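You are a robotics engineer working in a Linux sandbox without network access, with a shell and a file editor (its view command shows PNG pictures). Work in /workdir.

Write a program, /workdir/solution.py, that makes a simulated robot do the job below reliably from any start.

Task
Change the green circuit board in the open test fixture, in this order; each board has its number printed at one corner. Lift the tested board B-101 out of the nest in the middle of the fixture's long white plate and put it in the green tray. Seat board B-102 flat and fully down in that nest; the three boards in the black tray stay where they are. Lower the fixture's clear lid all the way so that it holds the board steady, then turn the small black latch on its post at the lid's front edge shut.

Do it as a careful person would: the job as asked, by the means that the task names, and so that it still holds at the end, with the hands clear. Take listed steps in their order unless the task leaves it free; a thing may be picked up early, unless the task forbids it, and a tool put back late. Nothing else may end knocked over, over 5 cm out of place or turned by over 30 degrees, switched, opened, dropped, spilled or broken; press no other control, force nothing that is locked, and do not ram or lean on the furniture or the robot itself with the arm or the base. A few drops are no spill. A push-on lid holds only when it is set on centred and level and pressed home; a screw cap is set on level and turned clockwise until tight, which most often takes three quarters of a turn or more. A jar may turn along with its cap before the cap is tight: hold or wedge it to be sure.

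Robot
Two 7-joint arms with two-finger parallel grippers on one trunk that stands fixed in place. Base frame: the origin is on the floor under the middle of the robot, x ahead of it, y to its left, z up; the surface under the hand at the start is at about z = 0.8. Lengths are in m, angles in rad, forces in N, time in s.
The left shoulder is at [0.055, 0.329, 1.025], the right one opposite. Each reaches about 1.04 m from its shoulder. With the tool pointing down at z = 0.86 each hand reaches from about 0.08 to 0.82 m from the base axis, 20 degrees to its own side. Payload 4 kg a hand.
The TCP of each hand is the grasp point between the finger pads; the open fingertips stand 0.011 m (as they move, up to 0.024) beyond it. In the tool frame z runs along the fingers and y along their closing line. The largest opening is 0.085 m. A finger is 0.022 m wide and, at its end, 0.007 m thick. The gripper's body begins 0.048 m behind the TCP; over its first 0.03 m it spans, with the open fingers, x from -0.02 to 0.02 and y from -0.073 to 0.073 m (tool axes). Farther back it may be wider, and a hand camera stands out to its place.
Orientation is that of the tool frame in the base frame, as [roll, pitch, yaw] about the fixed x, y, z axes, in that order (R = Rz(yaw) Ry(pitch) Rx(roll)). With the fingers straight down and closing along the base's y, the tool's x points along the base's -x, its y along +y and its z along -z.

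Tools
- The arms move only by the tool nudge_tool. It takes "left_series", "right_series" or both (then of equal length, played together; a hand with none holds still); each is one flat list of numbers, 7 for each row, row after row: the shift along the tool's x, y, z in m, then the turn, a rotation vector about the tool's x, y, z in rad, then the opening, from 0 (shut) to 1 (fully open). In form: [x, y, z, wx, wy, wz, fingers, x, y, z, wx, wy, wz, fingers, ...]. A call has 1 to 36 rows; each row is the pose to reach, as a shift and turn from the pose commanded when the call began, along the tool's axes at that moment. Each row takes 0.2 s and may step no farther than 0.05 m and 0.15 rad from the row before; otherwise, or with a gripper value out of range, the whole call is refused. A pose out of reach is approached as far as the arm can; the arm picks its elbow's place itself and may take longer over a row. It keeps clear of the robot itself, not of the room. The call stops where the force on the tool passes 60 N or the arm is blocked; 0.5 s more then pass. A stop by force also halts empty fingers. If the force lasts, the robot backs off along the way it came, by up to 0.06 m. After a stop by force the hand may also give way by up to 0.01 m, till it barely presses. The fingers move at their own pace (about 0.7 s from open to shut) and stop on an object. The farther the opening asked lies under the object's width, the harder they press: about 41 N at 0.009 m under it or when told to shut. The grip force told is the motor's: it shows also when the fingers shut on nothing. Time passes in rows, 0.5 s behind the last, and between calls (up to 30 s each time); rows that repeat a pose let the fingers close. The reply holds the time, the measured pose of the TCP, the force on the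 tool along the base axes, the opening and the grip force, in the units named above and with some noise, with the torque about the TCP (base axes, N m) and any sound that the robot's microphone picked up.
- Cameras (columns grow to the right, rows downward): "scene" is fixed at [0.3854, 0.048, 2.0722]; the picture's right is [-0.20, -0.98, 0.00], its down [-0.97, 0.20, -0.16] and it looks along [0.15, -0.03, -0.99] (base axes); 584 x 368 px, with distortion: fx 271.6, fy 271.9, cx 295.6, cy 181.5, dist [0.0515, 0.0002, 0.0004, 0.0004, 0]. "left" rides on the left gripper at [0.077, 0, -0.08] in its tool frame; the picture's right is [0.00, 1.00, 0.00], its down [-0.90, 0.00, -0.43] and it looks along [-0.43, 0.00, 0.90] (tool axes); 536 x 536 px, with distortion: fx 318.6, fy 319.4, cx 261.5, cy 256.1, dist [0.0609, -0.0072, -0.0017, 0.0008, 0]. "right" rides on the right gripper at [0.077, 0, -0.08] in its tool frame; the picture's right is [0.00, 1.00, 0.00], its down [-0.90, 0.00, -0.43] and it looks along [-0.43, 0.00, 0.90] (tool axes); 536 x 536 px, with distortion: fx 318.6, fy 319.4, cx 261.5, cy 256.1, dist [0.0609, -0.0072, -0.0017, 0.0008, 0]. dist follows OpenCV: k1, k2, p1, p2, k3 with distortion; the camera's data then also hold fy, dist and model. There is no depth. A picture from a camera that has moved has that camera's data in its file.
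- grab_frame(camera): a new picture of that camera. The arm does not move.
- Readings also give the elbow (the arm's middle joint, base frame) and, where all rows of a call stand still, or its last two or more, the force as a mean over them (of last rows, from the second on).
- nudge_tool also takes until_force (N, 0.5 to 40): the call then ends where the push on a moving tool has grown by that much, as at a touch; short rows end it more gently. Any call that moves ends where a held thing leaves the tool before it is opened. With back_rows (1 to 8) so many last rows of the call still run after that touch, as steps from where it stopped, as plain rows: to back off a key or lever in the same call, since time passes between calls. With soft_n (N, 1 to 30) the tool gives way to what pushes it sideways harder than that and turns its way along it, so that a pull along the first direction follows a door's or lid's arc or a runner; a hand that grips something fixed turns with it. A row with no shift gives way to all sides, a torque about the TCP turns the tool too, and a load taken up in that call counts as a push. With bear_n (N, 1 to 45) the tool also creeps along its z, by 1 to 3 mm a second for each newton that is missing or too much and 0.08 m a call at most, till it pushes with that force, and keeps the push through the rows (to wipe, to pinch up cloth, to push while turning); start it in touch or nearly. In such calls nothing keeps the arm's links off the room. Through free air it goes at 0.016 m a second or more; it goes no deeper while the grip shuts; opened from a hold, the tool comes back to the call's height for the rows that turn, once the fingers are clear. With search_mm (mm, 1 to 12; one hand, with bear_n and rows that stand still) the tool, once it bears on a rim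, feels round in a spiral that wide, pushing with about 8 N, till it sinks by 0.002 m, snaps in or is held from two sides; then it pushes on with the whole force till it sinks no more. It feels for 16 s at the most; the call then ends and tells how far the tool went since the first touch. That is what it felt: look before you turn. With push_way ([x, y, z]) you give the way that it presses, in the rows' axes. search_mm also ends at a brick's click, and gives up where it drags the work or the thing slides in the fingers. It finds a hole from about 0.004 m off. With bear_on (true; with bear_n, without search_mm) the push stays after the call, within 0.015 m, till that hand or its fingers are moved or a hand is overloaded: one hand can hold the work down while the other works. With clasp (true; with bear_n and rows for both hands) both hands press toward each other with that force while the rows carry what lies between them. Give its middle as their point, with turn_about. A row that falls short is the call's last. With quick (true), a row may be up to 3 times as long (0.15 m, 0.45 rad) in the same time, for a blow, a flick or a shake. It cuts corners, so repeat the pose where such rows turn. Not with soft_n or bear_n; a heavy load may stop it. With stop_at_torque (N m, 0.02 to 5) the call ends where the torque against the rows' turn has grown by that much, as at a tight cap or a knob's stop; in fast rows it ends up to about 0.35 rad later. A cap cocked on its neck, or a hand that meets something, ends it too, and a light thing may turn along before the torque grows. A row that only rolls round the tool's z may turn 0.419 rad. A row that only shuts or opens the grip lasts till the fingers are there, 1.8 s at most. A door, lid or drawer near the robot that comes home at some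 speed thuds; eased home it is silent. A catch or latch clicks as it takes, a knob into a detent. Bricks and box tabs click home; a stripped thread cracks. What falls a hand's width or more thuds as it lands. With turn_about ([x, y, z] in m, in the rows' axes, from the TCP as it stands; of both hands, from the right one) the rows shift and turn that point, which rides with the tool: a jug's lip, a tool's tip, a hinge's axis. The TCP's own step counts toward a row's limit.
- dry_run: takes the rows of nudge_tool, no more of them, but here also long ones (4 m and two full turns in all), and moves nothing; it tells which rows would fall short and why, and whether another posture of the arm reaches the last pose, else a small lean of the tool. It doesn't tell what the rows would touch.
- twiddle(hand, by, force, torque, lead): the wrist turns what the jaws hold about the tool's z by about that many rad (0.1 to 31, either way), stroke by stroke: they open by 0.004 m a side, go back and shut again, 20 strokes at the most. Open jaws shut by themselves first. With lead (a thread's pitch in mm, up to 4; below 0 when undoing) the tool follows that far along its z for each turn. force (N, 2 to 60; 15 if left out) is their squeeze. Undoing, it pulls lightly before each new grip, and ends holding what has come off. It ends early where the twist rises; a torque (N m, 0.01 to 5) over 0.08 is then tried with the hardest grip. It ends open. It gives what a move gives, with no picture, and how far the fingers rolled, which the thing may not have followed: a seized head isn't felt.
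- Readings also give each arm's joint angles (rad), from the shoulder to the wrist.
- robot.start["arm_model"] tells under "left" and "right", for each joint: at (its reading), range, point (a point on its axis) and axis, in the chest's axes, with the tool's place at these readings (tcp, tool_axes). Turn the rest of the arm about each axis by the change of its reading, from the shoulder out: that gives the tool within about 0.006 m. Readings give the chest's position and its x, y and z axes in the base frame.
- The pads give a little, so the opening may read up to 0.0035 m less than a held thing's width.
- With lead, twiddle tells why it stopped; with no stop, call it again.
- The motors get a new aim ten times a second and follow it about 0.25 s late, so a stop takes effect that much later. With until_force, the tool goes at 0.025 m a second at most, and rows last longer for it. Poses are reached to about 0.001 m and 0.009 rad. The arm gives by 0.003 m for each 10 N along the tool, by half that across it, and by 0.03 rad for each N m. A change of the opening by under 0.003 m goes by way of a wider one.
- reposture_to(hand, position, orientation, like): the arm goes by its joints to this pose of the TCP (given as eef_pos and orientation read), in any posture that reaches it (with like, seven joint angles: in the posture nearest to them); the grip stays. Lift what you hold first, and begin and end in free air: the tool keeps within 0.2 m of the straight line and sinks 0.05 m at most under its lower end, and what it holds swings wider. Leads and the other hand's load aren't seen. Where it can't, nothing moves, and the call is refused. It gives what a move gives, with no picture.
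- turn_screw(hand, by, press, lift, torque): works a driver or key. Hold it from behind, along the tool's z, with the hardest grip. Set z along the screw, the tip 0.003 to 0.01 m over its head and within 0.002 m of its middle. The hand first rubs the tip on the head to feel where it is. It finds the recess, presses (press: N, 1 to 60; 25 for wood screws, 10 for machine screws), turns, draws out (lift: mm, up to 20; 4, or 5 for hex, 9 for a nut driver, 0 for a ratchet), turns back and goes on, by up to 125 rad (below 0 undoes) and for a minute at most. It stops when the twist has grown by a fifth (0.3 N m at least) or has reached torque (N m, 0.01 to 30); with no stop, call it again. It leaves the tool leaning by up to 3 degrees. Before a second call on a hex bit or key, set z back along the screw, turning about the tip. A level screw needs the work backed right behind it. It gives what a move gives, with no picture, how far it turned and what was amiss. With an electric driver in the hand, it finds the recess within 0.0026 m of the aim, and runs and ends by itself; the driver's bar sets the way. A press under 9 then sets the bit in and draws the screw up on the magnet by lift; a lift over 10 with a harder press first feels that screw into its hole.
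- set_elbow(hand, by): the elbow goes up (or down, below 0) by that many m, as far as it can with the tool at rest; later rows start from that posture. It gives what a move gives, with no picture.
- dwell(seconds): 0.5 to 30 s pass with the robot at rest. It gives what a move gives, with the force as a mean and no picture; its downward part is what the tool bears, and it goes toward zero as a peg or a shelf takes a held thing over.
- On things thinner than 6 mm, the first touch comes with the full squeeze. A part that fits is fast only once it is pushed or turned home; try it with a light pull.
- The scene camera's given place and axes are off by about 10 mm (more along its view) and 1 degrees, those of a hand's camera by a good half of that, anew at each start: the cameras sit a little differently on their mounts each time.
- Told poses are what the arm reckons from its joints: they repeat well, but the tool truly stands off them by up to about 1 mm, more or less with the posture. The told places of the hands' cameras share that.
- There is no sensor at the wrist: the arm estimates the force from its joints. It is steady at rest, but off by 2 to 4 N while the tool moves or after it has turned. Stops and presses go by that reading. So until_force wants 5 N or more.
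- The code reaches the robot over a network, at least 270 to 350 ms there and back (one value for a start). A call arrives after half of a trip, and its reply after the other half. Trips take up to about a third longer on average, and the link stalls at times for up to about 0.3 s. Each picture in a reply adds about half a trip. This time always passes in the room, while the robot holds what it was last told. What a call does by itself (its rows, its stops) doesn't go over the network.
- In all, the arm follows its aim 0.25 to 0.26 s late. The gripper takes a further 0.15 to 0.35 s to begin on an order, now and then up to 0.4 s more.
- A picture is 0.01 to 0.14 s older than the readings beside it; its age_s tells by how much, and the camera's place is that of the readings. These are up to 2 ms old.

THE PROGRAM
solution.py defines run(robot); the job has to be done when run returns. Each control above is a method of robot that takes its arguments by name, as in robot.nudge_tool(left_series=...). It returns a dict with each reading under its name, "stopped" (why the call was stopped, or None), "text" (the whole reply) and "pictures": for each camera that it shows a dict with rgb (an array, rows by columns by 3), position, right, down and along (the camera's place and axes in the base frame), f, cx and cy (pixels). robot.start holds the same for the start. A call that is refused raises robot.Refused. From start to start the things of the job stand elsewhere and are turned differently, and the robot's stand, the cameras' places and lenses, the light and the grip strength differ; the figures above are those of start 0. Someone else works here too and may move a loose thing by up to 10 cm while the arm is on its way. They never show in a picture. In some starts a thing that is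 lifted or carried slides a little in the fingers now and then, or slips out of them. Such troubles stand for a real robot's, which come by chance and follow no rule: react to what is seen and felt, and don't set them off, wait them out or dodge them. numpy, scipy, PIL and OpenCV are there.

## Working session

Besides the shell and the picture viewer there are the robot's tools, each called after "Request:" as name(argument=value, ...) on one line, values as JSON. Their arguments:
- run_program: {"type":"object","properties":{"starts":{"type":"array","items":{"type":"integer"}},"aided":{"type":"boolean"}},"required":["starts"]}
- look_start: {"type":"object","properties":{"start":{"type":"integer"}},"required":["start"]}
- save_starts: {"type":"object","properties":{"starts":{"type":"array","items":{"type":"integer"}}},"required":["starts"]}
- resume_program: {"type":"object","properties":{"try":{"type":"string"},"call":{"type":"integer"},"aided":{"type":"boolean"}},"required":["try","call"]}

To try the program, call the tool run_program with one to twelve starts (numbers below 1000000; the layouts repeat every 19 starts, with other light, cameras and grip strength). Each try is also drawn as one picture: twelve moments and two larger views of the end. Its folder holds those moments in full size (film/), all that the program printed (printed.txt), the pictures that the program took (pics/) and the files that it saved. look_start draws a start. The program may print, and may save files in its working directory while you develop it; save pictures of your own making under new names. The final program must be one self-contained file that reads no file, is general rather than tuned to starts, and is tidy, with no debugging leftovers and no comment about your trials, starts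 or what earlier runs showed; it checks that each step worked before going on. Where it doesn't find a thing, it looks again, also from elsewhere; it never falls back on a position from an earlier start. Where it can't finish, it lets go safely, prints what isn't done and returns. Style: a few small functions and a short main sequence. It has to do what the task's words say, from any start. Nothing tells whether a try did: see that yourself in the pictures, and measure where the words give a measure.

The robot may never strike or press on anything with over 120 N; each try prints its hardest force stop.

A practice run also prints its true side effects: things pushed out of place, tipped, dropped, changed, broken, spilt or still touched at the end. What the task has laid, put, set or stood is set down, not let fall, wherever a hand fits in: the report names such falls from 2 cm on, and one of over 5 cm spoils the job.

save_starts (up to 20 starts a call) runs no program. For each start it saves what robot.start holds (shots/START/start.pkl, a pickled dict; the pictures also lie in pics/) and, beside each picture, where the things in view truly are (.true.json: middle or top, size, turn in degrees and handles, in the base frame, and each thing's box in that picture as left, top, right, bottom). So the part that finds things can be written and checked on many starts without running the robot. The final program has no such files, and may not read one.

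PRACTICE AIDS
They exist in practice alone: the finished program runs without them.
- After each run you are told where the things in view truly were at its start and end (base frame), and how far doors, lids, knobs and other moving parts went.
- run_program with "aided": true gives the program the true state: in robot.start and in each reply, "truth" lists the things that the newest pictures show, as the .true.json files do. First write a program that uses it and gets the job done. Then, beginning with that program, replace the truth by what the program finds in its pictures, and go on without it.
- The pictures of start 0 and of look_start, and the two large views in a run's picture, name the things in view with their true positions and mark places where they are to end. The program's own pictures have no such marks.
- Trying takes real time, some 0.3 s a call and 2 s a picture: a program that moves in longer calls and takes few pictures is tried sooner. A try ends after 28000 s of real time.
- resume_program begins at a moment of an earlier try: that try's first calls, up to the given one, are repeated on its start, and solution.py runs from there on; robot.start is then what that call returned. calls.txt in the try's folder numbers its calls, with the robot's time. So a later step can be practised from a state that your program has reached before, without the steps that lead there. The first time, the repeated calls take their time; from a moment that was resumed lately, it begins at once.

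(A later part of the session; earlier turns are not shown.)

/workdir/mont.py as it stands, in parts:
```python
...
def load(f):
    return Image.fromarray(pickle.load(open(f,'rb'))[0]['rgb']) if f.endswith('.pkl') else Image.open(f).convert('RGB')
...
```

```bash
cd /workdir && cat src/b_view.py; cat build.sh sum.py
```

```text
# ------------------------------------------------------------------ seeing

class View:
    """A picture with its camera's pose."""

    def __init__(self, picture, mount=np.eye(4)):
        self.picture = picture
        self.told = frame(picture["position"])
        axes = np.column_stack([picture["right"], picture["down"], picture["along"]])
        self.told[:3, :3] = Rotation.from_matrix(axes).as_matrix()
        self.camera = self.told @ mount
        self.rgb = np.asarray(picture["rgb"], np.float32)
        self.grey = cv2.GaussianBlur(self.rgb.mean(axis=2), (0, 0), 0.6)

    def project(self, pose, points):
        """Pixels of points that are given in the frame pose."""
        local = carry_points(inv(self.camera) @ pose, points)
        x, y = np.moveaxis(np.clip(local[..., :2] / np.maximum(local[..., 2:], 1e-3), -2, 2), -1, 0)
        pic = self.picture
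        k1, k2, p1, p2, k3 = pic.get("dist", np.zeros(5))
        r2 = x * x + y * y
        radial = 1 + r2 * (k1 + r2 * (k2 + r2 * k3))
        u = x * radial + 2 * p1 * x * y + p2 * (r2 + 2 * x * x)
        v = y * radial + 2 * p2 * x * y + p1 * (r2 + 2 * y * y)
        return np.stack([pic["f"] * u + pic["cx"], pic.get("fy", pic["f"]) * v + pic["cy"]], -1)

    def plan(self, image, pose, count, step, outside=None):
        """The image laid on the xy plane of pose: count by count cells, the first index along x."""
        ticks = (np.arange(count) - (count - 1) / 2) * step
        points = np.stack([*np.meshgrid(ticks, ticks, indexing="ij"), np.zeros((count, count))], -1)
        border = cv2.BORDER_REPLICATE if outside is None else cv2.BORDER_CONSTANT
        return cv2.remap(image, self.project(pose, points).astype(np.float32), None,
                         cv2.INTER_LINEAR, borderMode=border, borderValue=outside or 0)

    def greenness(self):
        red, green, blue = np.moveaxis(cv2.GaussianBlur(self.rgb, (0, 0), 1), -1, 0)
        return (green - np.maximum(red, blue)) / (green + 20)

    def edges(self, pose, shape, reach):
        """For each sample of the shape, the image edge within reach (m): pixel, normal, found."""
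        pixels = self.project(pose, shape[:, :3])
        along = self.project(pose, shape[:, :3] + 1e-4 * shape[:, 3:6]) - pixels
        normal = along[:, ::-1] * (-1, 1) / (norm(along, axis=1, keepdims=True) + 1e-9)
        reach = max(1.2, reach * self.picture["f"] / apart(pose, self.camera))
        offsets = np.arange(-np.ceil(reach) - 1, np.ceil(reach) + 1.1, 0.5)
        spots = pixels[:, None] + offsets[:, None] * normal[:, None]
        grey = ndimage.map_coordinates(self.grey, [spots[..., 1], spots[..., 0]], cval=np.nan)
        rise = np.nan_to_num(grey[:, 2:] - grey[:, :-2])
        rise = np.where(shape[:, 6:], rise * shape[:, 6:], abs(rise))
        before, here, after = rise[:, :-2], rise[:, 1:-1], rise[:, 2:]
        offsets = offsets[2:-2] + 0.25 * (before - after) / np.minimum(before - 2 * here + after, -1e-6)
        peak = (here >= before) & (here >= after) & (here > 2.5)
        score = np.sqrt(here * peak + 0.0) * np.exp(-(offsets / reach) ** 2)
        best = np.arange(len(shape)), score.argmax(axis=1)
        found = peak[best]
        return pixels + np.where(found, offsets[best], 0)[:, None] * normal, normal, found

    def fit(self, pose, stages, stiff=0.5):
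        """Move pose till the shapes lie on the image's edges; stages are (shape, reach)."""
        for shape, reach in stages:
            pixels, normal, found = self.edges(pose, shape, reach)

            def misses(x):
                off = (self.project(pose @ twist(x), shape[:, :3]) - pixels) * normal
                return np.r_[off.sum(axis=1) * found, 10 * x[:3], stiff * x[3:5], 0.5 * x[5]]

            pose = pose @ twist(optimize.least_squares(
                misses, np.zeros(6), loss="cauchy", f_scale=300 * reach,
                x_scale=3 * [1e-3] + 3 * [1e-2], max_nfev=20).x)
        return pose

    def agreement(self, pose, shape, within=(0.7,)):
        """The share of the shape's samples that lie within so many pixels of an image edge."""
        spots, _, found = self.edges(pose, shape, 0.001)
        off = norm(spots - self.project(pose, shape[:, :3]), axis=1)
        return np.mean([found & (off < pixels) for pixels in within])


def edge_directions(view, pose, count, step):
    """Edges on the plane of pose as complex numbers: size up to 1, angle twice the edge's."""
    grey = cv2.GaussianBlur(view.plan(view.grey, pose, 2 * count, step / 2), (0, 0), 0.7)
    slope = np.gradient(grey, axis=0) + 1j * np.gradient(grey, axis=1)
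    field = slope ** 2 / (abs(slope) ** 2 + (0.04 * grey + 1) ** 2)
    return ndimage.gaussian_filter(field.reshape(count, 2, count, 2).mean(axis=(1, 3)), 0.6)


def board_guesses(view, middle, count=256, step=0.002):
    """Places round middle, and at its height, that look like a level board: (score, pose), best first."""
    layers = [(BOARD_PARTS[np.isclose(BOARD_PARTS[:, 2], z)],
               fft.fft2(edge_directions(view, raised(frame(middle), z), count, step).astype(np.complex64)))
              for z in np.unique(BOARD_PARTS[:, 2])]
    yaws, scores = np.arange(0, 360, 5), []
    for yaw in yaws:
        total = 0
        for shape, spectrum in layers:
            cells = np.round(carry_points(frame(yaw=yaw), shape[:, :3]) / step).astype(int) % count
            along = carry_points(frame(yaw=yaw), shape[:, 3:6])
            stamp = np.zeros((count, count), np.complex64)
            stamp[cells[:, 0], cells[:, 1]] = -(along[:, 0] + 1j * along[:, 1]) ** 2
            total = total + spectrum * fft.fft2(stamp).conj()
        scores.append(fft.ifft2(total).real / len(BOARD_PARTS))
    green = (view.plan(view.greenness(), frame(middle), count, step, 0.0) > 0.1).astype(np.float32)
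    best = np.max(scores, axis=0) * (cv2.blur(green, 2 * (round(0.08 / step),)) > 0.05)
    peaks = np.argwhere((best == ndimage.maximum_filter(best, round(0.06 / step))) & (best > 0.15))
    return sorted(((best[i, j], frame(middle + np.r_[(np.array([i, j]) - (count - 1) / 2) * step, 0],
                                      yaws[np.argmax([score[i, j] for score in scores])]))
                   for i, j in peaks), key=lambda guess: -guess[0])


def fit_board(view, guess):
    """The board's pose near the guess, and how well its small marks agree."""
    whole = np.vstack([BOARD_PARTS, BOARD_MARKS])
    pose = view.fit(guess, [(BOARD_PARTS, 0.005), (BOARD_PARTS, 0.003)], stiff=20)
    pose = view.fit(pose, [(BOARD_PARTS, 0.002), (whole, 0.001), (whole, 0.0007)])
    return pose, view.agreement(pose, BOARD_MARKS)


def boards_in(view, heights):
    """Poses of the boards that the picture shows at about these heights, from its middle outward."""
    eye, along = view.camera[:3, 3], view.camera[:3, 2]
    for z in heights:
        middle = eye + along * (z - eye[2]) / along[2]
        fits = [fit_board(view, guess) for _, guess in board_guesses(view, middle)[:3]]
        log("   guesses", round(z, 3), [(pose[:3, 3], round(yaw_of(pose), 1), round(tilt_of(pose), 1), round(agreement, 2)) for pose, agreement in fits])  # DEBUG
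        yield from sorted((pose for pose, agreement in fits if agreement > 0.55),
                          key=lambda pose: norm(pose[:3, 3] - middle))


def board_near(view, guess):
    """The pose of the board at the guess, else of one elsewhere in the picture, else None."""
    pose, agreement = fit_board(view, guess)
    log("   near", pose[:3, 3], round(yaw_of(pose), 1), round(tilt_of(pose), 1), round(agreement, 2))  # DEBUG
    return pose if agreement > 0.55 else next(boards_in(view, guess[2, 3] + np.array([0, 0.012, -0.012])), None)


def last_digit(view, board):
    """The last digit of the board's number, or None where it cannot be read."""
    patch = view.plan(view.rgb.mean(axis=2), board @ LAST_DIGIT, 44, 0.00025)[:, 6:-6]
    scores = {None: 0.58}
    for digit, stroke in STROKES.items():
        glyph = np.full((36, 24), 255, np.uint8)
        cv2.polylines(glyph, [np.int32((11.5, 30.3) * np.array(16) + np.array(stroke) * (64, -64))],
                      False, 0, 5, cv2.LINE_AA, 4)
        glyph = cv2.GaussianBlur(glyph.astype(np.float32), (0, 0), 1.5)
        scores[digit] = cv2.matchTemplate(patch, glyph, cv2.TM_CCOEFF_NORMED).max()
    log("   digit", np.array(list(scores.values())[1:]))  # DEBUG
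    return max(scores, key=scores.get)


def find_tray(view, middle, board=None, count=200, step=0.004):
    """The green tray's pose, or None. What the fingers and the board hide counts for nothing."""
    evidence = np.where(view.greenness() > 0.15, 1, -1).astype(np.float32)
    evidence[view.rgb.max(axis=2) < 0.4 * np.median(view.grey)] = 0
    if board is not None:
        outline = cv2.convexHull(view.project(board, 1.1 * BOARD_HULL).astype(np.int32))
        cv2.fillConvexPoly(evidence, outline, 0)
    plan = view.plan(evidence, frame((*middle[:2], BENCH_Z + TRAY_RIM)), count, step, 0.0)
    ticks = np.arange(-36, 37) * step
    cells = np.stack([*np.meshgrid(ticks, ticks, indexing="ij"), np.zeros((73, 73))], -1)
    best, tray = 0.2, None
    for yaw in range(0, 180, 3):
        beyond = (abs(carry_points(frame(yaw=-yaw), cells)[..., :2]) - TRAY_SIZE / 2).max(axis=-1)
        stamp = np.clip(-2 * beyond / step, -1, 1) * (beyond < 0.02)
        score = cv2.filter2D(plan, -1, stamp / abs(stamp).sum(), borderType=cv2.BORDER_CONSTANT)
        if score.max() > best:
            cell = np.array(np.unravel_index(score.argmax(), score.shape)) - (count - 1) / 2
            best, tray = score.max(), frame((*(middle[:2] + cell * step), BENCH_Z + TRAY_FLOOR), yaw)
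    log("   tray", round(best, 2), None if tray is None else (tray[:3, 3], round(yaw_of(tray))))  # DEBUG
    return tray


def handle_at(nest, angle):
    """The middle of the lid's bar when the lid is open by that angle."""
    return nest @ HINGE @ frame(pitch=angle) @ HANDLE


def lid_angle(view, nest, about):
    """How far the lid is open, by the outline of its handle; None if it isn't near about."""
    rods = ([(0, y, 0, 0, 1, 0) for y in np.linspace(-0.038, 0.038, 16)]
            + [(x, y, 0, 1, 0, 0) for x in np.linspace(0.012, 0.03, 6) for y in (-0.05, 0.05)])
    points, along = np.hsplit(np.array(rods), 2)
    scores = {None: 0.55}
    for angle in np.arange(max(-2, about - 15), about + 15, 0.25):
        handle = handle_at(nest, angle)
        side = np.cross(along, points - (inv(handle) @ view.camera)[:3, 3])
        side *= 0.0048 / norm(side, axis=1, keepdims=True)
        outline = np.vstack([np.c_[points + sign * side, along, np.zeros(len(rods))] for sign in (1, -1)])
        scores[angle] = view.agreement(handle, outline, (1, 2, 3))
    log("   lid", [(k, round(scores[k], 2)) for k in sorted(scores, key=scores.get)[-3:]])  # DEBUG
    return max(scores, key=scores.get)


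def latch_angle(view, nest):
    """How far the latch is open, by the way its black wing lies; None if that doesn't show."""
    scores = {None: 0.2}
    for angle in range(-10, 101, 2):
        patch = view.plan(view.grey, nest @ LATCH @ frame(yaw=angle) @ frame((-0.0075, 0, 0.01)), 48, 0.0005)
        strips = ndimage.uniform_filter1d(np.log(patch + 5).mean(axis=0), 3)
        scores[angle] = max(min(strips[i - 10], strips[i + 10]) - strips[i - 4:i + 5].mean() for i in range(17, 31))
    log("   latch", [(k, round(scores[k], 2)) for k in sorted(scores, key=scores.get)[-3:]], round(scores[0], 2), round(scores[46], 2), round(scores[90], 2))  # DEBUG
    return max(scores, key=scores.get)
#!/bin/bash
cd /workdir
cat src/a_geom.py src/b_view.py > dev.py
if [ "$1" = final ]; then cat src/a_geom.py src/b_view.py src/c_arm.py src/d_task.py | grep -v '# DEBUG$' > solution.py
else cat src/a_geom.py src/b_view.py src/c_arm.py src/d_task.py > solution.py; fi
python -c "import ast;ast.parse(open('solution.py').read())"; wc -l solution.py
import sys,re,glob
for d in sorted(glob.glob(f'/workdir/runs/{sys.argv[1]}_start*'),key=lambda d:int(d.split('start')[-1])):
    L=open(d+'/log.txt').read().split('\n')
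    mv=[l for l in L if re.match(r'[lr] \d',l)]
    q=[[float(x) for x in re.findall(r'\[([^\]]*)\]',l)[3].split()] for l in mv[2:] if l[0]=='l']
    press=re.findall(r'hardest press[^:]*: (\d+)','\n'.join(L))
    print(d.split('/')[-1],'t',mv[-1].split()[1],'q1max',max(x[0] for x in q),'q2min',min(x[1] for x in q),'q3',max(abs(x[2]) for x in q),'homes',sum('left home' in l for l in L),'dry',sum('   dry' in l for l in L),'grips',sum('before grip' in l for l in L),'slips',[l[11:] for l in L if 'SLIPPED' in l],'unseen',sum('NOT seen' in l for l in L),'press',press[-1:],'heard',re.findall(r'heard: (\w+)','\n'.join(L)),open(d+'/printed.txt').read().strip()[-110:])
```

```bash
cd /workdir && python sum.py 010; cut -c1-260 runs/010_start6/log.txt | sed -n 1,200p | grep -n -A14 -B10 SLIPPED; ls runs/010_start6/pics | wc -l
```

```text
010_start1 t 275.7 q1max 1.8 q2min 0.1 q3 1.5 homes 5 dry 0 grips 4 slips ['[0.7415 0.1273 0.9261]', '[ 0.4186 -0.0049  0.846 ]'] unseen 0 press [] heard ['click'] Done.
010_start6 t 221.8 q1max 1.6 q2min -0.1 q3 1.1 homes 1 dry 0 grips 3 slips ['[0.7409 0.2268 0.9226]', '[0.7399 0.2282 0.9231]', '[0.5703 0.0862 0.967 ]'] unseen 2 press [] heard [] 1 was not found. Not done: put B-101 in the green tray, seat B-102 in the nest, lower the lid, shut the latch.
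010_start9 t 272.7 q1max 1.9 q2min 0.1 q3 1.6 homes 5 dry 4 grips 3 slips [] unseen 0 press [] heard ['click'] Done.
010_start14 t 151.5 q1max 1.9 q2min 0.3 q3 1.7 homes 1 dry 2 grips 2 slips [] unseen 0 press [] heard [] topped: it found no way there; nothing moved. Not done: seat B-102 in the nest, lower the lid, shut the latch.
25-   digit [0.826  0.4137 0.6068]
26-l 51.3 4 [0.7404 0.2365 0.9632] miss [ 0.2  0.5 -0.6] yaw 0 F [-1.7, -2.1, 2.6] 0.0624 [ 0.6  0.8  0.8  1.3 -0.6  0.9  0.3]
27-   before grip [0.7408 0.2265 0.8985] 0.0 0.2 0.9
28-l 53.6 4 [0.7404 0.2365 0.9481] miss [ 0.6 -0.2 -0.2] yaw 0 F [-1.3, -0.7, 2.3] 0.0624 [ 0.6  0.8  0.8  1.3 -0.6  0.8  0.3]
29-l 55.6 5 [0.7404 0.2365 0.9281] miss [ 0.3 -0.7 -1.3] yaw 0 F [-1.0, 1.5, -1.3] 0.0624 [ 0.5  0.8  0.7  1.3 -0.7  0.8  0.3]
30-l 57.8 1 [0.7404 0.2365 0.9281] miss [ 0.6 -0.8 -0.7] yaw 0 F [-1.6, 2.0, -1.1] 0.046 [ 0.5  0.8  0.7  1.3 -0.7  0.8  0.3]
31-l 59.5 4 [0.741  0.2357 0.9524] miss [ 0.2  0.3 -0.4] yaw 0 F [-0.8, -1.1, -0.9] 0.0348 [ 0.6  0.8  0.8  1.3 -0.7  0.9  0.3]
32-   held NOT seen
33-   tray 0.91 (array([ 0.234 , -0.1891,  0.805 ]), 105)
34-l 63.3 24 [ 0.255  -0.1613  0.8965] miss [486.1 397.3  55. ] yaw 14 F [-0.4, 0.0, 0.7] 0.0 [ 0.6  0.8  0.8  1.3 -0.7  0.9  0.3] stopped in row 1 (left hand): the held thing left the tool; the commanded pose is now the measured one
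35:SLIPPED at [0.7409 0.2268 0.9226]
36-l 66.7 7 [0.7076 0.2367 1.0868] miss [ 0.4  0.4 -0. ] yaw 0 F [-0.6, 0.0, -0.5] 0.0852 [ 0.6  0.6  0.9  1.1 -0.5  1.2  0.2]
37-   guesses 0.9 [(array([0.7409, 0.2282, 0.8987]), 0.4, 0.5, 0.98), (array([0.7283, 0.2975, 0.9031]), -89.4, 2.1, 0.09), (array([0.7411, 0.1685, 0.8991]), 179.6, 9.8, 0.13)]
38-l 70.2 6 [0.7417 0.2137 0.9844] miss [-0.4 -0.4 -0.5] yaw 0 F [0.4, -0.2, 1.1] 0.0852 [ 0.6  0.8  0.8  1.2 -0.6  0.9  0.2]
39-   near [0.7399 0.2277 0.8986] 0.4 0.2 0.98
40-   digit [0.8093 0.391  0.5949]
41-l 73.4 4 [0.7394 0.2376 0.9632] miss [-0.   0.5 -0.1] yaw 0 F [-1.0, -0.8, -0.1] 0.0624 [ 0.6  0.8  0.8  1.3 -0.6  0.9  0.3]
42-   before grip [0.7395 0.2278 0.8985] 0.4 0.4 0.91
43-l 75.7 4 [0.739  0.2378 0.9481] miss [-0.3  0.2 -0.4] yaw 1 F [-0.4, 0.6, 0.2] 0.0624 [ 0.6  0.8  0.8  1.3 -0.7  0.8  0.3]
44-l 77.5 5 [0.739  0.2378 0.9281] miss [ 0.1  0.5 -0.6] yaw 1 F [1.2, 0.3, 0.1] 0.0624 [ 0.6  0.8  0.7  1.3 -0.7  0.8  0.3]
45-l 79.7 1 [0.739  0.2378 0.9281] miss [0.4 0.1 0.1] yaw 1 F [1.2, 0.8, 0.4] 0.0464 [ 0.6  0.8  0.7  1.3 -0.7  0.8  0.3]
46-l 81.5 4 [0.7394 0.2379 0.9532] miss [0.8 0.  0.5] yaw 1 F [-1.2, -1.0, 0.1] 0.0352 [ 0.6  0.8  0.8  1.3 -0.6  0.8  0.3]
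47-   held NOT seen
48-   tray 0.91 (array([ 0.234 , -0.1891,  0.805 ]), 105)
49-l 85.3 24 [ 0.2546 -0.1604  0.8974] miss [485.1 398.7  55.4] yaw 15 F [-0.2, -1.3, 0.2] 0.0 [ 0.6  0.8  0.8  1.3 -0.6  0.8  0.3] stopped in row 1 (left hand): the held thing left the tool; the commanded pose is now the measured one
50:SLIPPED at [0.7399 0.2282 0.9231]
51-l 88.9 7 [0.7062 0.239  1.0881] miss [-0.2  0.2  0.4] yaw 0 F [0.2, -1.9, 0.1] 0.0852 [ 0.6  0.6  0.9  1.1 -0.5  1.2  0.2]
52-   guesses 0.9 [(array([0.7409, 0.2271, 0.8987]), 1.0, 0.5, 0.99), (array([0.7293, 0.2958, 0.9099]), -89.4, 2.4, 0.12), (array([0.7185, 0.1685, 0.9205]), 179.8, 13.2, 0.06)]
53-l 92.4 6 [0.7419 0.2127 0.9843] miss [-0.1  0.2  0.1] yaw 1 F [-0.5, -1.3, 0.2] 0.0852 [ 0.6  0.8  0.8  1.2 -0.6  1.   0.1]
54-   near [0.7401 0.2264 0.8987] 0.9 0.3 0.98
55-   digit [0.7943 0.3774 0.6049]
56-l 95.4 4 [0.7395 0.2363 0.9634] miss [-0.6 -0.1  0. ] yaw 1 F [-0.5, -1.3, 0.1] 0.0624 [ 0.6  0.7  0.8  1.3 -0.6  0.9  0.2]
57-   before grip [0.7403 0.2266 0.8984] 0.9 0.4 0.89
58-l 97.6 4 [0.7397 0.2367 0.948 ] miss [-0.   0.3  0.1] yaw 1 F [0.4, -0.2, 0.2] 0.0624 [ 0.6  0.8  0.8  1.3 -0.6  0.8  0.2]
59-l 99.5 5 [0.7397 0.2367 0.928 ] miss [0.2 0.2 0. ] yaw 1 F [-0.9, -1.5, -0.1] 0.0624 [ 0.5  0.8  0.7  1.3 -0.7  0.8  0.3]
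60-l 101.5 1 [0.7397 0.2367 0.928 ] miss [0.1 0.1 0. ] yaw 1 F [-1.6, -1.3, 0.3] 0.046 [ 0.5  0.8  0.7  1.3 -0.7  0.8  0.3]
61-l 103.1 4 [0.7398 0.2368 0.953 ] miss [-0.1  0.4  0.2] yaw 1 F [-1.6, -1.4, -0.4] 0.046 [ 0.6  0.8  0.8  1.3 -0.6  0.9  0.2]
62-   held moved [-0.6843 -0.5205  0.1045] 0.0 0.1 0.85 at [0.7395 0.2273 0.9237] 0.9 0.1
63-   tray 0.91 (array([ 0.234 , -0.1891,  0.805 ]), 105)
64-l 109.1 24 [ 0.2548 -0.1598  0.8972] miss [314.9 256.9  99.2] yaw 15 F [-2.8, -1.2, 0.0] 0.0 [ 0.8  0.4  0.4  1.6  0.1  0.8 -0.7] stopped in row 11 (left hand): the held thing left the tool; the commanded pose is now the measured one
65:SLIPPED at [0.5703 0.0862 0.967 ]
66-l 112.7 7 [0.5362 0.0978 1.1317] miss [ 1.1  2.2 -0.4] yaw 0 F [-2.2, -0.3, -1.1] 0.0852 [ 0.8  0.2  0.3  1.4  0.1  1.1 -0.6]
67-   guesses 0.9 [(array([0.3985, 0.1643, 0.8984]), 64.1, 4.0, 0.07), (array([0.4403, 0.1705, 0.9057]), -3.6, 5.5, 0.17), (array([0.437 , 0.2193, 0.9061]), 62.6, 5.8, 0.07)]
68-   guesses 0.88 [(array([0.3636, 0.1832, 0.8759]), -26.6, 5.0, 0.1), (array([0.4339, 0.1761, 0.8801]), -7.1, 6.4, 0.14), (array([0.4033, 0.2422, 0.8846]), 63.0, 4.8, 0.07)]
69-   guesses 0.825 [(array([0.3196, 0.1954, 0.7961]), -25.9, 0.7, 0.71), (array([0.4058, 0.2097, 0.8237]), -95.8, 6.2, 0.09), (array([0.3934, 0.1687, 0.8324]), -25.0, 6.1, 0.09)]
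70-l 118.6 13 [0.3349 0.172  0.887 ] miss [ 0.7  2.5 -0.4] yaw -26 F [-0.8, -3.2, 0.2] 0.0852 [ 0.7  0.2  0.2  2.3 -0.   0.5 -0. ]
71-   near [0.3188 0.1946 0.7999] -25.8 0.4 0.97
72-   digit [0.3431 0.6933 0.5779]
73-   guesses 0.803 [(array([0.3196, 0.1954, 0.7961]), -25.9, 0.7, 0.71), (array([0.4006, 0.2027, 0.8112]), 167.1, 6.7, 0.06), (array([0.3724, 0.172 , 0.7964]), -21.8, 6.6, 0.16)]
74-l 122.9 10 [0.5096 0.1776 1.0473] miss [1.4 2.2 0.2] yaw 0 F [-1.3, -2.3, -0.1] 0.0852 [ 0.6  0.3  0.4  1.5 -0.1  1.2 -0.3]
75-   guesses 0.9 [(array([0.4059, 0.1974, 0.8916]), 153.5, 4.9, 0.21), (array([0.3996, 0.0025, 0.8946]), -58.4, 4.9, 0.07), (array([ 0.3634, -0.0505,  0.9092]), -164.6, 4.6, 0.01)]
76-   guesses 0.88 [(array([0.396 , 0.1831, 0.872 ]), 64.6, 6.8, 0.21), (array([ 0.3824, -0.0233,  0.8716]), 31.6, 2.5, 0.11), (array([ 0.3487, -0.0608,  0.8908]), -146.1, 7.2, 0.08)]
77-   guesses 0.825 [(array([0.3191, 0.195 , 0.7974]), -25.6, 0.4, 0.77), (array([0.3994, 0.1788, 0.8311]), -25.8, 2.9, 0.17)]
78-l 128.1 10 [0.3345 0.1716 0.8884] miss [ 1.   2.3 -0. ] yaw -26 F [-1.6, -1.4, -0.5] 0.0852 [ 0.7  0.2  0.2  2.3 -0.   0.5 -0. ]
79-   near [0.3187 0.1946 0.7998] -25.7 0.4 0.97
100
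```

```bash
cd /workdir && cut -c1-260 runs/010_start14/log.txt | tail -50
```

```text
   tray 0.91 (array([ 0.218 , -0.2086,  0.805 ]), 51)
l 65.8 24 [ 0.2237 -0.2006  0.8946] miss [-0.8  0.6  3.1] yaw -39 F [0.2, 0.4, -2.3] 0.046 [ 1.8  0.6  0.6  1.8 -0.1  0.5 -0.6]
l 66.9 1 [ 0.2237 -0.2006  0.8946] miss [-1.   0.7  3. ] yaw -39 F [0.3, 1.6, -1.2] 0.046 [ 1.8  0.6  0.6  1.8 -0.1  0.5 -0.6]
   held moved [-1.6068  0.8939 -9.0243] 0.3 8.8 0.88 at [ 0.2161 -0.2062  0.8588] -38.9 8.6
   tray 0.55 (array([ 0.24  , -0.1986,  0.805 ]), 51)
l 69.9 5 [ 0.2436 -0.1871  0.9028] miss [-0.9  1.   2.2] yaw -37 F [-0.2, -1.1, 1.9] 0.046 [ 1.9  0.5  0.7  2.  -0.1  0.3 -0.6]
   held moved [-0.0259 -0.0024 -0.0176] 0.1 0.2 0.88 at [ 0.2385 -0.1977  0.8676] -38.8 0.3
   tray 0.39 (array([ 0.242 , -0.1966,  0.805 ]), 51)
   held moved [ 0.0083 -0.0279  0.0835] -0.0 0.2 0.88 at [ 0.2384 -0.1978  0.8678] -38.8 0.5
l 74.1 6 [ 0.2434 -0.1872  0.8528] miss [-1.4  1.   2.5] yaw -37 F [-0.1, -1.6, -0.1] 0.046 [ 1.8  0.6  0.6  2.   0.1  0.1 -0.8]
l 76.0 3 [ 0.2434 -0.1872  0.8528] miss [-0.   0.4  0.4] yaw -37 F [-1.0, -0.9, -0.6] 0.046 [ 1.8  0.6  0.6  2.   0.2  0.1 -0.9]
   held moved [-0.0165 -0.0037 -0.0635] -0.0 0.1 0.88 at [ 0.2401 -0.1982  0.8153] -39.4 0.6
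l 78.1 3 [ 0.2435 -0.1872  0.8528] miss [-0.1  0.3  0.5] yaw -37 F [-0.4, -1.2, -1.0] 0.046 [ 1.8  0.6  0.6  2.   0.2  0.1 -0.9]
l 81.4 7 [ 0.2435 -0.1872  0.8398] miss [ 0.2 -0.9  3.6] yaw -37 F [0.3, 0.5, 4.1] 0.046 [ 1.8  0.6  0.5  2.   0.6  0.1 -1.3]
   held moved [-0.2121 -0.0098  0.0001] -0.0 0.8 0.88 at [ 0.2398 -0.1996  0.8055] -39.4 0.3
l 83.9 1 [ 0.2435 -0.1872  0.8398] miss [-0.1 -0.5  3.6] yaw -37 F [0.1, 0.1, 0.5] 0.0616 [ 1.8  0.6  0.5  2.   0.6  0.1 -1.3]
l 85.4 3 [ 0.2434 -0.1877  0.8834] miss [ 0.1 -0.6  0.8] yaw -38 F [-0.7, -1.3, -2.2] 0.0616 [ 1.7  0.5  0.4  2.   0.6  0.2 -1.2]
l 89.2 10 [ 0.2065 -0.1985  1.0002] miss [-0.8  0.1  0.1] yaw 0 F [1.5, 0.7, -2.0] 0.0851 [ 1.7  0.6  0.3  1.3  0.3  1.2 -1.6]
   guesses 0.803 [(array([ 0.2394, -0.1992,  0.8053]), -39.3, 0.8, 0.98), (array([ 0.2989, -0.1789,  0.8082]), -129.0, 4.8, 0.03), (array([ 0.4306, -0.3574,  0.8895]), -78.3, 21.7, 0.01)]
l 93.2 9 [ 0.2303 -0.2111  0.8903] miss [-0.8  0.1  0.8] yaw -39 F [-0.4, 1.1, -0.7] 0.0851 [ 1.5  0.6  0.1  1.7  0.4  0.6 -1. ]
   near [ 0.2398 -0.1993  0.8054] -39.4 0.1 0.98
   digit [0.7407 0.3705 0.5982]
l 96.0 5 [ 0.2136 -0.1778  0.9606] miss [-0.9  0.1  0.7] yaw -39 F [1.1, 1.1, -0.7] 0.0851 [ 1.5  0.4  0.1  1.8  0.4  0.7 -1. ]
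   tray 0.7 (array([ 0.2418, -0.1973,  0.805 ]), 51)
STEP put B-101 in the green tray
l 100.8 14 [0.3714 0.1285 0.9834] miss [ 0.5 -0.5  1.5] yaw 0 F [0.8, 1.0, -0.6] 0.0851 [ 0.7  0.3  0.3  1.7 -0.1  1.3 -0.4]
   guesses 0.803 [(array([0.2343, 0.154 , 0.8004]), 174.6, 0.4, 0.87), (array([ 0.1897, -0.0798,  0.806 ]), -54.7, 2.3, 0.04), (array([0.2035, 0.2174, 0.8132]), -4.8, 5.4, 0.09)]
l 107.9 24 [ 0.44   -0.02    0.8858] miss [ 0.3 -1.3  1.6] yaw -99 F [1.1, 2.3, -0.8] 0.0851 [-0.1  0.8 -0.9  1.7  0.3  0.7  0.8]
l 113.5 24 [0.2353 0.169  0.8858] miss [0.8 0.1 0.8] yaw 175 F [3.9, 3.1, -0.9] 0.0851 [-0.3  0.9 -1.4  2.1  0.5  1.2  1.9]
l 114.6 1 [0.2353 0.169  0.8858] miss [ 0.9 -0.2  0.7] yaw 175 F [3.8, 3.2, -0.6] 0.0851 [-0.3  0.9 -1.4  2.1  0.5  1.2  1.9]
   near [0.2343 0.1535 0.8013] 174.4 0.3 0.98
   digit [0.2987 0.6854 0.5475]
   off nest [-432.6949  115.2135 -100.2684 -441.6274  -72.3602  -99.8623 -585.3015  -65.5188  -99.9869 -576.369   122.0549 -100.3929]
l 117.9 4 [0.2335 0.1436 0.8659] miss [ 1.4 -1.   0.8] yaw 174 F [1.9, 3.3, 1.1] 0.0623 [-0.2  0.9 -1.3  2.1  0.6  1.2  1.8]
   before grip [0.234  0.1536 0.8012] 174.5 0.3 0.93
l 120.2 4 [0.2333 0.1438 0.8508] miss [0.8 0.1 0.5] yaw 174 F [3.0, 2.5, 1.5] 0.0623 [-0.2  0.9 -1.3  2.1  0.6  1.1  1.8]
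l 121.7 3 [0.2333 0.1438 0.8508] miss [ 0.8 -0.5  0.4] yaw 174 F [3.4, 2.9, 0.8] 0.0623 [-0.2  0.9 -1.3  2.1  0.6  1.1  1.8]
l 123.2 3 [0.2333 0.1438 0.8508] miss [ 0.8 -0.4  0.5] yaw 174 F [3.5, 3.6, 0.6] 0.0623 [-0.2  0.9 -1.3  2.1  0.6  1.1  1.8]
l 125.0 5 [0.2333 0.1438 0.8308] miss [-0.6 -0.4 -0.7] yaw 174 F [-1.8, -1.7, -0.1] 0.0623 [-0.2  1.  -1.2  2.1  0.6  1.1  1.8]
l 127.2 1 [0.2333 0.1438 0.8308] miss [-0.4 -0.3 -0.3] yaw 174 F [-1.5, -1.3, -0.8] 0.046 [-0.2  1.  -1.2  2.1  0.6  1.1  1.8]
l 128.9 4 [0.2329 0.1435 0.8555] miss [-0.1  0.4 -0.3] yaw 174 F [-1.4, 0.2, -1.2] 0.046 [-0.2  0.9 -1.3  2.1  0.6  1.1  1.8]
   held moved [0.389  0.5353 0.1371] 0.0 0.2 0.87 at [0.2337 0.1536 0.8256] 174.5 0.2
   dry [0.7428 0.1371 0.9306] 0 left hand would fall short: row 14, 15, 16, 17, 18, 19, 20 (row 14: joint 6, 7 at its end (1 is at the shoulder); short by 0.001 m and 1.728 rad; another posture of the arm reaches the last pose)
   dry [0.7428 0.1371 0.9306] 0 left hand would fall short: row 8, 9, 10, 11, 12, 13, 14, 15, 16, 17, 18, 19 (row 8: joint 6, 7 at its end (1 is at the shoulder); short by 0.001 m and 0.052 rad; another posture of the arm reaches th
l 132.6 7 [0.2331 0.144  1.1   ] miss [-1.4  0.9  0. ] yaw 174 F [-1.0, -0.8, -1.6] 0.046 [-0.4  0.6 -1.7  1.6  0.2  1.7  1.9]
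l 144.9 8 [0.2317 0.1449 0.82  ] miss [-1.2  0.1 12.5] yaw 174 F [0.3, -0.3, -1.8] 0.046 [-0.2  1.  -1.2  2.1  0.6  1.1  1.8] stopped in row 8 (left hand): the force on the tool changed by as much as was asked; the commanded pose now lies on the row's line
l 146.8 1 [0.2305 0.145  0.8325] miss [0.9 0.7 0.2] yaw 174 F [-0.5, 1.7, -1.1] 0.0619 [-0.2  0.9 -1.2  2.1  0.6  1.1  1.8]
l 148.3 3 [0.2314 0.1457 0.8727] miss [0.9 0.  0.7] yaw 174 F [1.3, 1.9, -1.3] 0.0619 [-0.2  0.9 -1.3  2.1  0.5  1.2  1.9]
l 150.4 6 [0.2323 0.1457 1.1   ] miss [ 1.2 -1.   0.5] yaw 174 F [0.4, 0.8, -0.2] 0.0619 [-0.4  0.6 -1.7  1.6  0.2  1.7  1.9]
r 151.5 1 [ 0.5699 -0.3599  1.1504] miss [ 0.  -0.1 -0.4] yaw 0 F [3.2, 1.0, -0.8] 0.0851 [-0.2  0.2 -0.1  1.4 -0.   1.1  0.1]
```

```bash
cd /workdir && ls runs/010_start6/ runs/010_start6/film; ls runs/010_start6/pics | grep png | tr '\n' ' '; cat runs/010_start6/calls.txt | sed -n 50,100p | cut -c1-140; cat mont.py util.py kin.py
```

```text
runs/010_start6/:
calls.txt
film
film.png
log.txt
pics
printed.txt
solution.py

runs/010_start6/film:
00_0s.png
01_26s.png
02_39s.png
03_58s.png
04_73s.png
05_89s.png
06_101s.png
07_119s.png
08_141s.png
09_169s.png
10_189s.png
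11_222s.png
000_left.png 000_right.png 000_scene.png 001_left.png 002_right.png 010_left.png 013_left.png 015_left.png 018_left.png 020_left.png 023_left.png 025_left.png 026_left.png 030_left.png 033_left.png 037_left.png 043_left.png 044_scene.png 050_left.png 053_left.png 057_left.png 063_left.png 064_scene.png 070_left.png 073_left.png 077_left.png 083_left.png 084_scene.png 090_left.png 093_left.png 097_left.png 101_left.png 105_left.png 108_left.png 112_left.png 116_left.png 119_left.png 123_left.png 126_left.png 130_left.png 133_left.png 137_left.png 140_left.png 144_left.png 147_left.png 150_left.png 154_left.png 157_left.png 161_left.png 164_left.png 50 79.7 s nudge_tool
51 81.5 s nudge_tool
52 81.9 s grab_frame
53 83.6 s grab_frame
54 84.2 s dry_run
55 85.3 s nudge_tool
56 85.6 s dry_run
57 88.9 s nudge_tool
58 89.4 s grab_frame
59 90.3 s dry_run
60 92.4 s nudge_tool
61 92.7 s grab_frame
62 93.3 s dry_run
63 95.4 s nudge_tool
64 95.7 s grab_frame
65 97.6 s nudge_tool
66 99.5 s nudge_tool
67 101.5 s nudge_tool
68 103.1 s nudge_tool
69 103.4 s grab_frame
70 104.1 s grab_frame
71 104.8 s dry_run
72 109.1 s nudge_tool
73 109.5 s dry_run
74 112.7 s nudge_tool
75 113.1 s grab_frame
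76 115.2 s dry_run
77 118.6 s nudge_tool
78 118.9 s grab_frame
79 120.0 s dry_run
80 122.9 s nudge_tool
81 123.3 s grab_frame
82 125.2 s dry_run
83 128.1 s nudge_tool
84 128.4 s grab_frame
85 129.3 s dry_run
86 132.8 s nudge_tool
87 133.2 s grab_frame
88 135.7 s dry_run
89 139.3 s nudge_tool
90 139.7 s grab_frame
91 141.3 s dry_run
92 144.7 s nudge_tool
93 145.1 s grab_frame
94 146.7 s dry_run
95 149.4 s nudge_tool
96 149.7 s grab_frame
97 150.7 s dry_run
98 153.9 s nudge_tool
99 154.2 s grab_frame
100 156.2 s dry_run
import sys,pickle
from PIL import Image, ImageDraw
def load(f):
    return Image.fromarray(pickle.load(open(f,'rb'))[0]['rgb']) if f.endswith('.pkl') else Image.open(f).convert('RGB')
out,cols,sc=sys.argv[1],int(sys.argv[2]),float(sys.argv[3]); fs=sys.argv[4:]
ims=[load(f) for f in fs]
W=int(max(i.width for i in ims)*sc);H=int(max(i.height for i in ims)*sc)
m=Image.new('RGB',(W*cols,H*((len(ims)+cols-1)//cols)))
for k,(i,f) in enumerate(zip(ims,fs)):
    i=i.resize((int(i.width*sc),int(i.height*sc)),Image.LANCZOS); ImageDraw.Draw(i).text((3,3),'/'.join(f.split('/')[-3:])[-40:],fill=(255,0,255))
    m.paste(i,((k%cols)*W,(k//cols)*H))
m.save(out)
import json,glob,cv2,numpy as np
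def pic(f):
    d=json.load(open(f[:-4]+'.json')); d={k:(np.array(v) if isinstance(v,list) else v) for k,v in d.items()}; d['rgb']=cv2.imread(f)[...,::-1].copy(); return d
import numpy as np, pickle
from scipy.spatial.transform import Rotation as Rot
from scipy.optimize import least_squares
class Kin:
    def __init__(s,start,side):
        m=start['arm_model'][side]; s.at=np.array(m['at']); s.rng=np.array(m['range']); s.pt=np.array(m['point']); s.ax=np.array(m['axis']); s.ax/=np.linalg.norm(s.ax,axis=1)[:,None]
        s.tcp=np.array(m['tcp']); s.R=Rot.from_matrix(np.array(m['tool_axes']).T).as_matrix(); s.c=np.array(start['chest position']); s.C=np.array(start['chest axes']).T
    def fk(s,q):
        R=s.C.copy();t=s.c.copy();pts=[];axs=[]
        Rs=Rot.from_rotvec(s.ax*(q-s.at)[:,None]).as_matrix()
        for i in range(7):
            pts.append(R@s.pt[i]+t);axs.append(R@s.ax[i])
            t=t+R@(s.pt[i]-Rs[i]@s.pt[i]);R=R@Rs[i]
        return R@s.tcp+t,R@s.R,np.array(pts),np.array(axs)
    def ik(s,p,R,q0,w=0.02,it=60):
        q=np.array(q0,float)
        for k in range(it):
            a,A,pts,axs=s.fk(q)
            e=np.r_[p-a,0.3*Rot.from_matrix(R@A.T).as_rotvec()]
            if np.linalg.norm(e)<2e-4:break
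            J=np.vstack([np.cross(axs,a-pts).T,0.3*axs.T])
            dq=J.T@np.linalg.solve(J@J.T+w*w*np.eye(6),e)
            q=np.clip(q+dq*min(1,0.3/np.abs(dq).max()),s.rng[:,0]+0.05,s.rng[:,1]-0.05)
        return q,np.linalg.norm(e),pts
```

```bash
cd /workdir && python mont.py /tmp/a.png 3 0.9 runs/010_start6/pics/{090,093,097,101,105,108}_left.png
```

```text
(no output)
```

View /tmp/a.png

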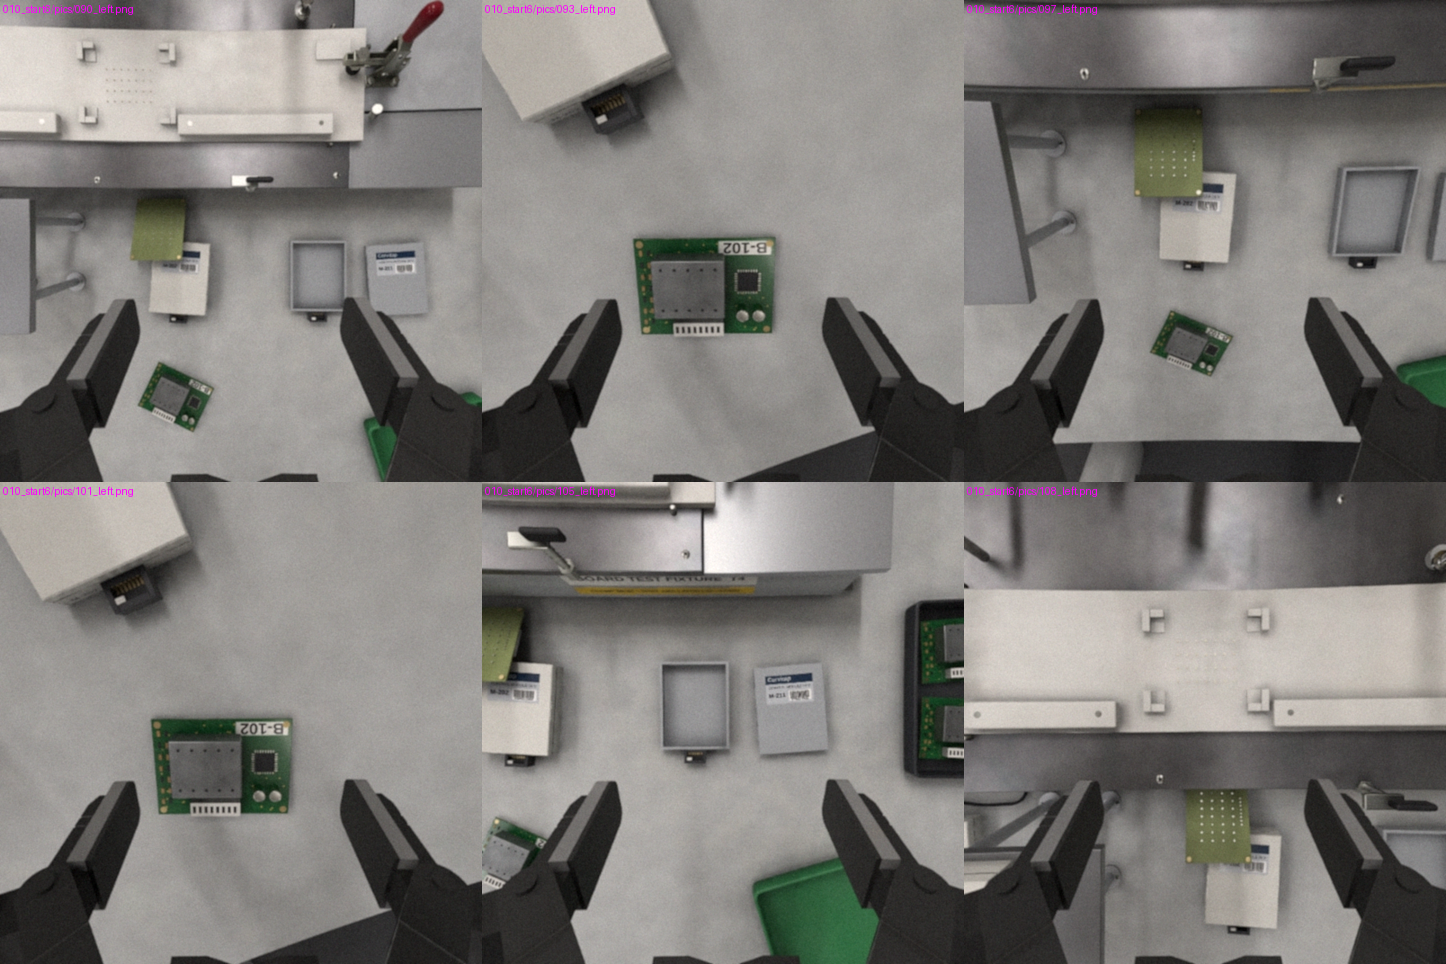

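```bash
cd /workdir && tail -22 runs/010_start14/calls.txt; cat src/d_exp2.py; python - <<'E'
import pickle,numpy as np
s=pickle.load(open('shots/0/start.pkl','rb'))
m=s['arm_model']['left']
print(np.round(m['range'],2)); print(np.round(m['point'],3)); print(np.round(m['axis'],2))
E
cat shots/0/pics/*scene.true.json 2>/dev/null | head -c 3000; ls shots/0 shots/0/pics shots
```

```text
68 107.9 s nudge_tool
69 113.5 s nudge_tool
70 114.6 s nudge_tool
71 115.0 s grab_frame
72 115.7 s dry_run
73 117.9 s nudge_tool
74 118.3 s grab_frame
75 120.2 s nudge_tool
76 121.7 s nudge_tool
77 123.2 s nudge_tool
78 125.0 s nudge_tool
79 127.2 s nudge_tool
80 128.9 s nudge_tool
81 129.2 s grab_frame
82 129.9 s dry_run
83 130.3 s dry_run
84 132.6 s nudge_tool
85 144.9 s nudge_tool
86 146.8 s nudge_tool
87 148.3 s nudge_tool
88 150.4 s nudge_tool
89 151.5 s nudge_tool

def run(robot):
    np.set_printoptions(precision=2, suppress=True, linewidth=250, legacy="1.25")
    L = Arm(robot, "left"); L.go_home()
    aim = L.pose.copy()
    robot.dwell(seconds=1)
    aim = hand_at((0.45, 0.2, 1.12))
    for goal, step in ((hand_at((0.74, 0.13, 1.0)), 0.04), (hand_at((0.74, 0.13, 0.985)), 0.015), (hand_at((0.741, 0.131, 0.985)), 0.015), (hand_at((0.741, 0.131, 0.972)), 0.002), (hand_at((0.5, 0.1, 1.05), 30), 0.04), (hand_at((0.74, 0.13, 1.0)), 0.04), (hand_at((0.7395, 0.1295, 1.0)), 0.04)):
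        poses = between([aim, goal], step, 7)
        L.pose = aim
        L.read(robot.nudge_tool(**L.series(poses))); aim = goal
        out = [1000 * (L.pose - goal)[:3, 3]]
        for k in range(3):
            v = L.look(); out.append(1000 * (v.told @ inv(L.lens) - goal)[:3, 3])
        for k in range(3):
            L.read(robot.dwell(seconds=0.5)); out.append(1000 * (L.pose - goal)[:3, 3])
        print(len(poses), *out, np.degrees(Rotation.from_matrix((inv(goal) @ L.pose)[:3, :3]).as_rotvec()))
[[-3.05  3.05]
 [-2.2   2.2 ]
 [-3.05  3.05]
 [ 0.03  2.53]
 [-3.05  3.05]
 [-2.04  2.04]
 [-3.05  3.05]]
[[ 0.06   0.33  -0.128]
 [ 0.055  0.328  0.   ]
 [ 0.062  0.28   0.205]
 [ 0.078  0.227  0.408]
 [ 0.275  0.297  0.411]
 [ 0.373  0.336  0.414]
 [ 0.374  0.335  0.247]]
[[ 0.    0.   -1.  ]
 [-0.96 -0.28  0.  ]
 [ 0.07 -0.22  0.97]
 [-0.36  0.9   0.23]
 [ 0.93  0.37  0.03]
 [-0.37  0.93 -0.  ]
 [ 0.    0.   -1.  ]]
{"time_s": 0.0, "things": [{"name": "circuit board", "centre": [0.742, 0.127, 0.909], "size": [0.094, 0.072, 0.018], "yaw": 90.0, "tilt": 0, "foot_top_z": [0.9, 0.918], "box": [245, 144, 269, 163]}, {"name": "green tray", "top": [0.256, -0.127, 0.803], "size": [0.138, 0.158], "yaw": 76.0}, {"name": "circuit board", "centre": [0.322, 0.111, 0.809], "size": [0.094, 0.072, 0.018], "yaw": 130.0, "tilt": 0, "foot_top_z": [0.8, 0.818], "box": [267, 232, 292, 258]}, {"name": "board nest", "top": [0.742, 0.127, 0.9], "size": [0.097, 0.075], "yaw": 90.0}, {"name": "acrylic fixture lid", "centre": [0.889, 0.119, 1.099], "handles": [[0.85, 0.07, 1.224]], "moves": "turns", "axis": [0.0, 1.0, 0.0], "pivot": [0.935, 0.05, 0.92], "now": 72.0, "shut_open": [0.0, 72.0], "box": [189, 85, 295, 123]}, {"name": "lid latch", "centre": [0.627, -0.016, 0.936], "handles": [[0.627,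 -0.023, 0.94]], "moves": "turns", "axis": [0.0, 0.0, 1.0], "pivot": [0.627, -0.015, 0.891], "now": 90.0, "shut_open": [0.0, 90.0], "box": [288, 167, 298, 172]}, {"name": "module cover", "centre": [0.548, 0.299, 0.979], "size": [0.082, 0.104, 0.012], "yaw": 90.0, "tilt": 0, "foot_top_z": [0.973, 0.985], "box": [209, 186, 234, 216]}, {"name": "electronics module", "centre": [0.54, 0.299, 0.971], "size": [0.082, 0.121, 0.02], "yaw": 90.0, "tilt": 0, "foot_top_z": [0.961, 0.981], "box": [216, 188, 234, 219]}, {"name": "circuit board", "centre": [0.474, -0.435, 0.813], "size": [0.094, 0.072, 0.018], "yaw": 87.0, "tilt": 0, "foot_top_z": [0.804, 0.822], "box": [375, 180, 398, 198]}, {"name": "module cover", "centre": [0.52, 0.435, 0.818], "size": [0.082, 0.104, 0.012], "yaw": 93.0, "tilt": 0, "foot_top_z": [0.812, 0.824], "box": [190, 203, 213, 230]}, {"name": "grey case cover", "centre": [0.5, -0.235, 0.806], "size": [0.082, 0.104, 0.012], "yaw": 94.0, "tilt": 0, "foot_top_z": [0.8, 0.812], "box": [333, 179, 356, 204]}, {"name": "programming plug", "centre": [0.45, 0.545, 0.847], "size": [0.022, 0.014, 0.037], "yaw": 90.0, "tilt": 0, "foot_top_z": [0.829, 0.866]}, {"name": "electronics module", "centre": [0.512, 0.435, 0.81], "size": [0.082, 0.121, 0.02], "yaw": 93.0, "tilt": 0, "foot_top_z": [0.8, 0.82], "box": [197, 204, 214, 232]}, {"name": "circuit board", "centre": [0.567, -0.435, 0.813], "size": [0.094, 0.072, 0.018], "yaw": 93.0, "tilt": 0, "foot_top_z": [0.804, 0.822], "box": [370, 161, 393, 180]}, {"name": "board tray", "centre": [0.52, -0.495, 0.811], "size": [0.25, 0.2, 0.022], "yaw": 90.0, "tilt": 0, "foot_top_z": [0.8, 0.822], "box": [366, 152, 428, 203]}, {"name": "programming lead", "centre": [0.572, 0.473, 0.813], "corners": [[0.45, 0.545, 0.866], [0.599, 0.346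, 0.802], [0.624, 0.389, 0.802], [0.589, 0.581, 0.806]], "top_z": 0.883, "box": [168, 193, 211, 237]}]}shots:
0
1
10
11
12
13
14
15
16
17
18
2
3
4
5
6
7
8
9

shots/0:
pics
start.pkl

shots/0/pics:
000_left.json
000_left.png
000_left.true.json
000_right.json
000_right.png
000_right.true.json
000_scene.json
000_scene.png
000_scene.true.json
```

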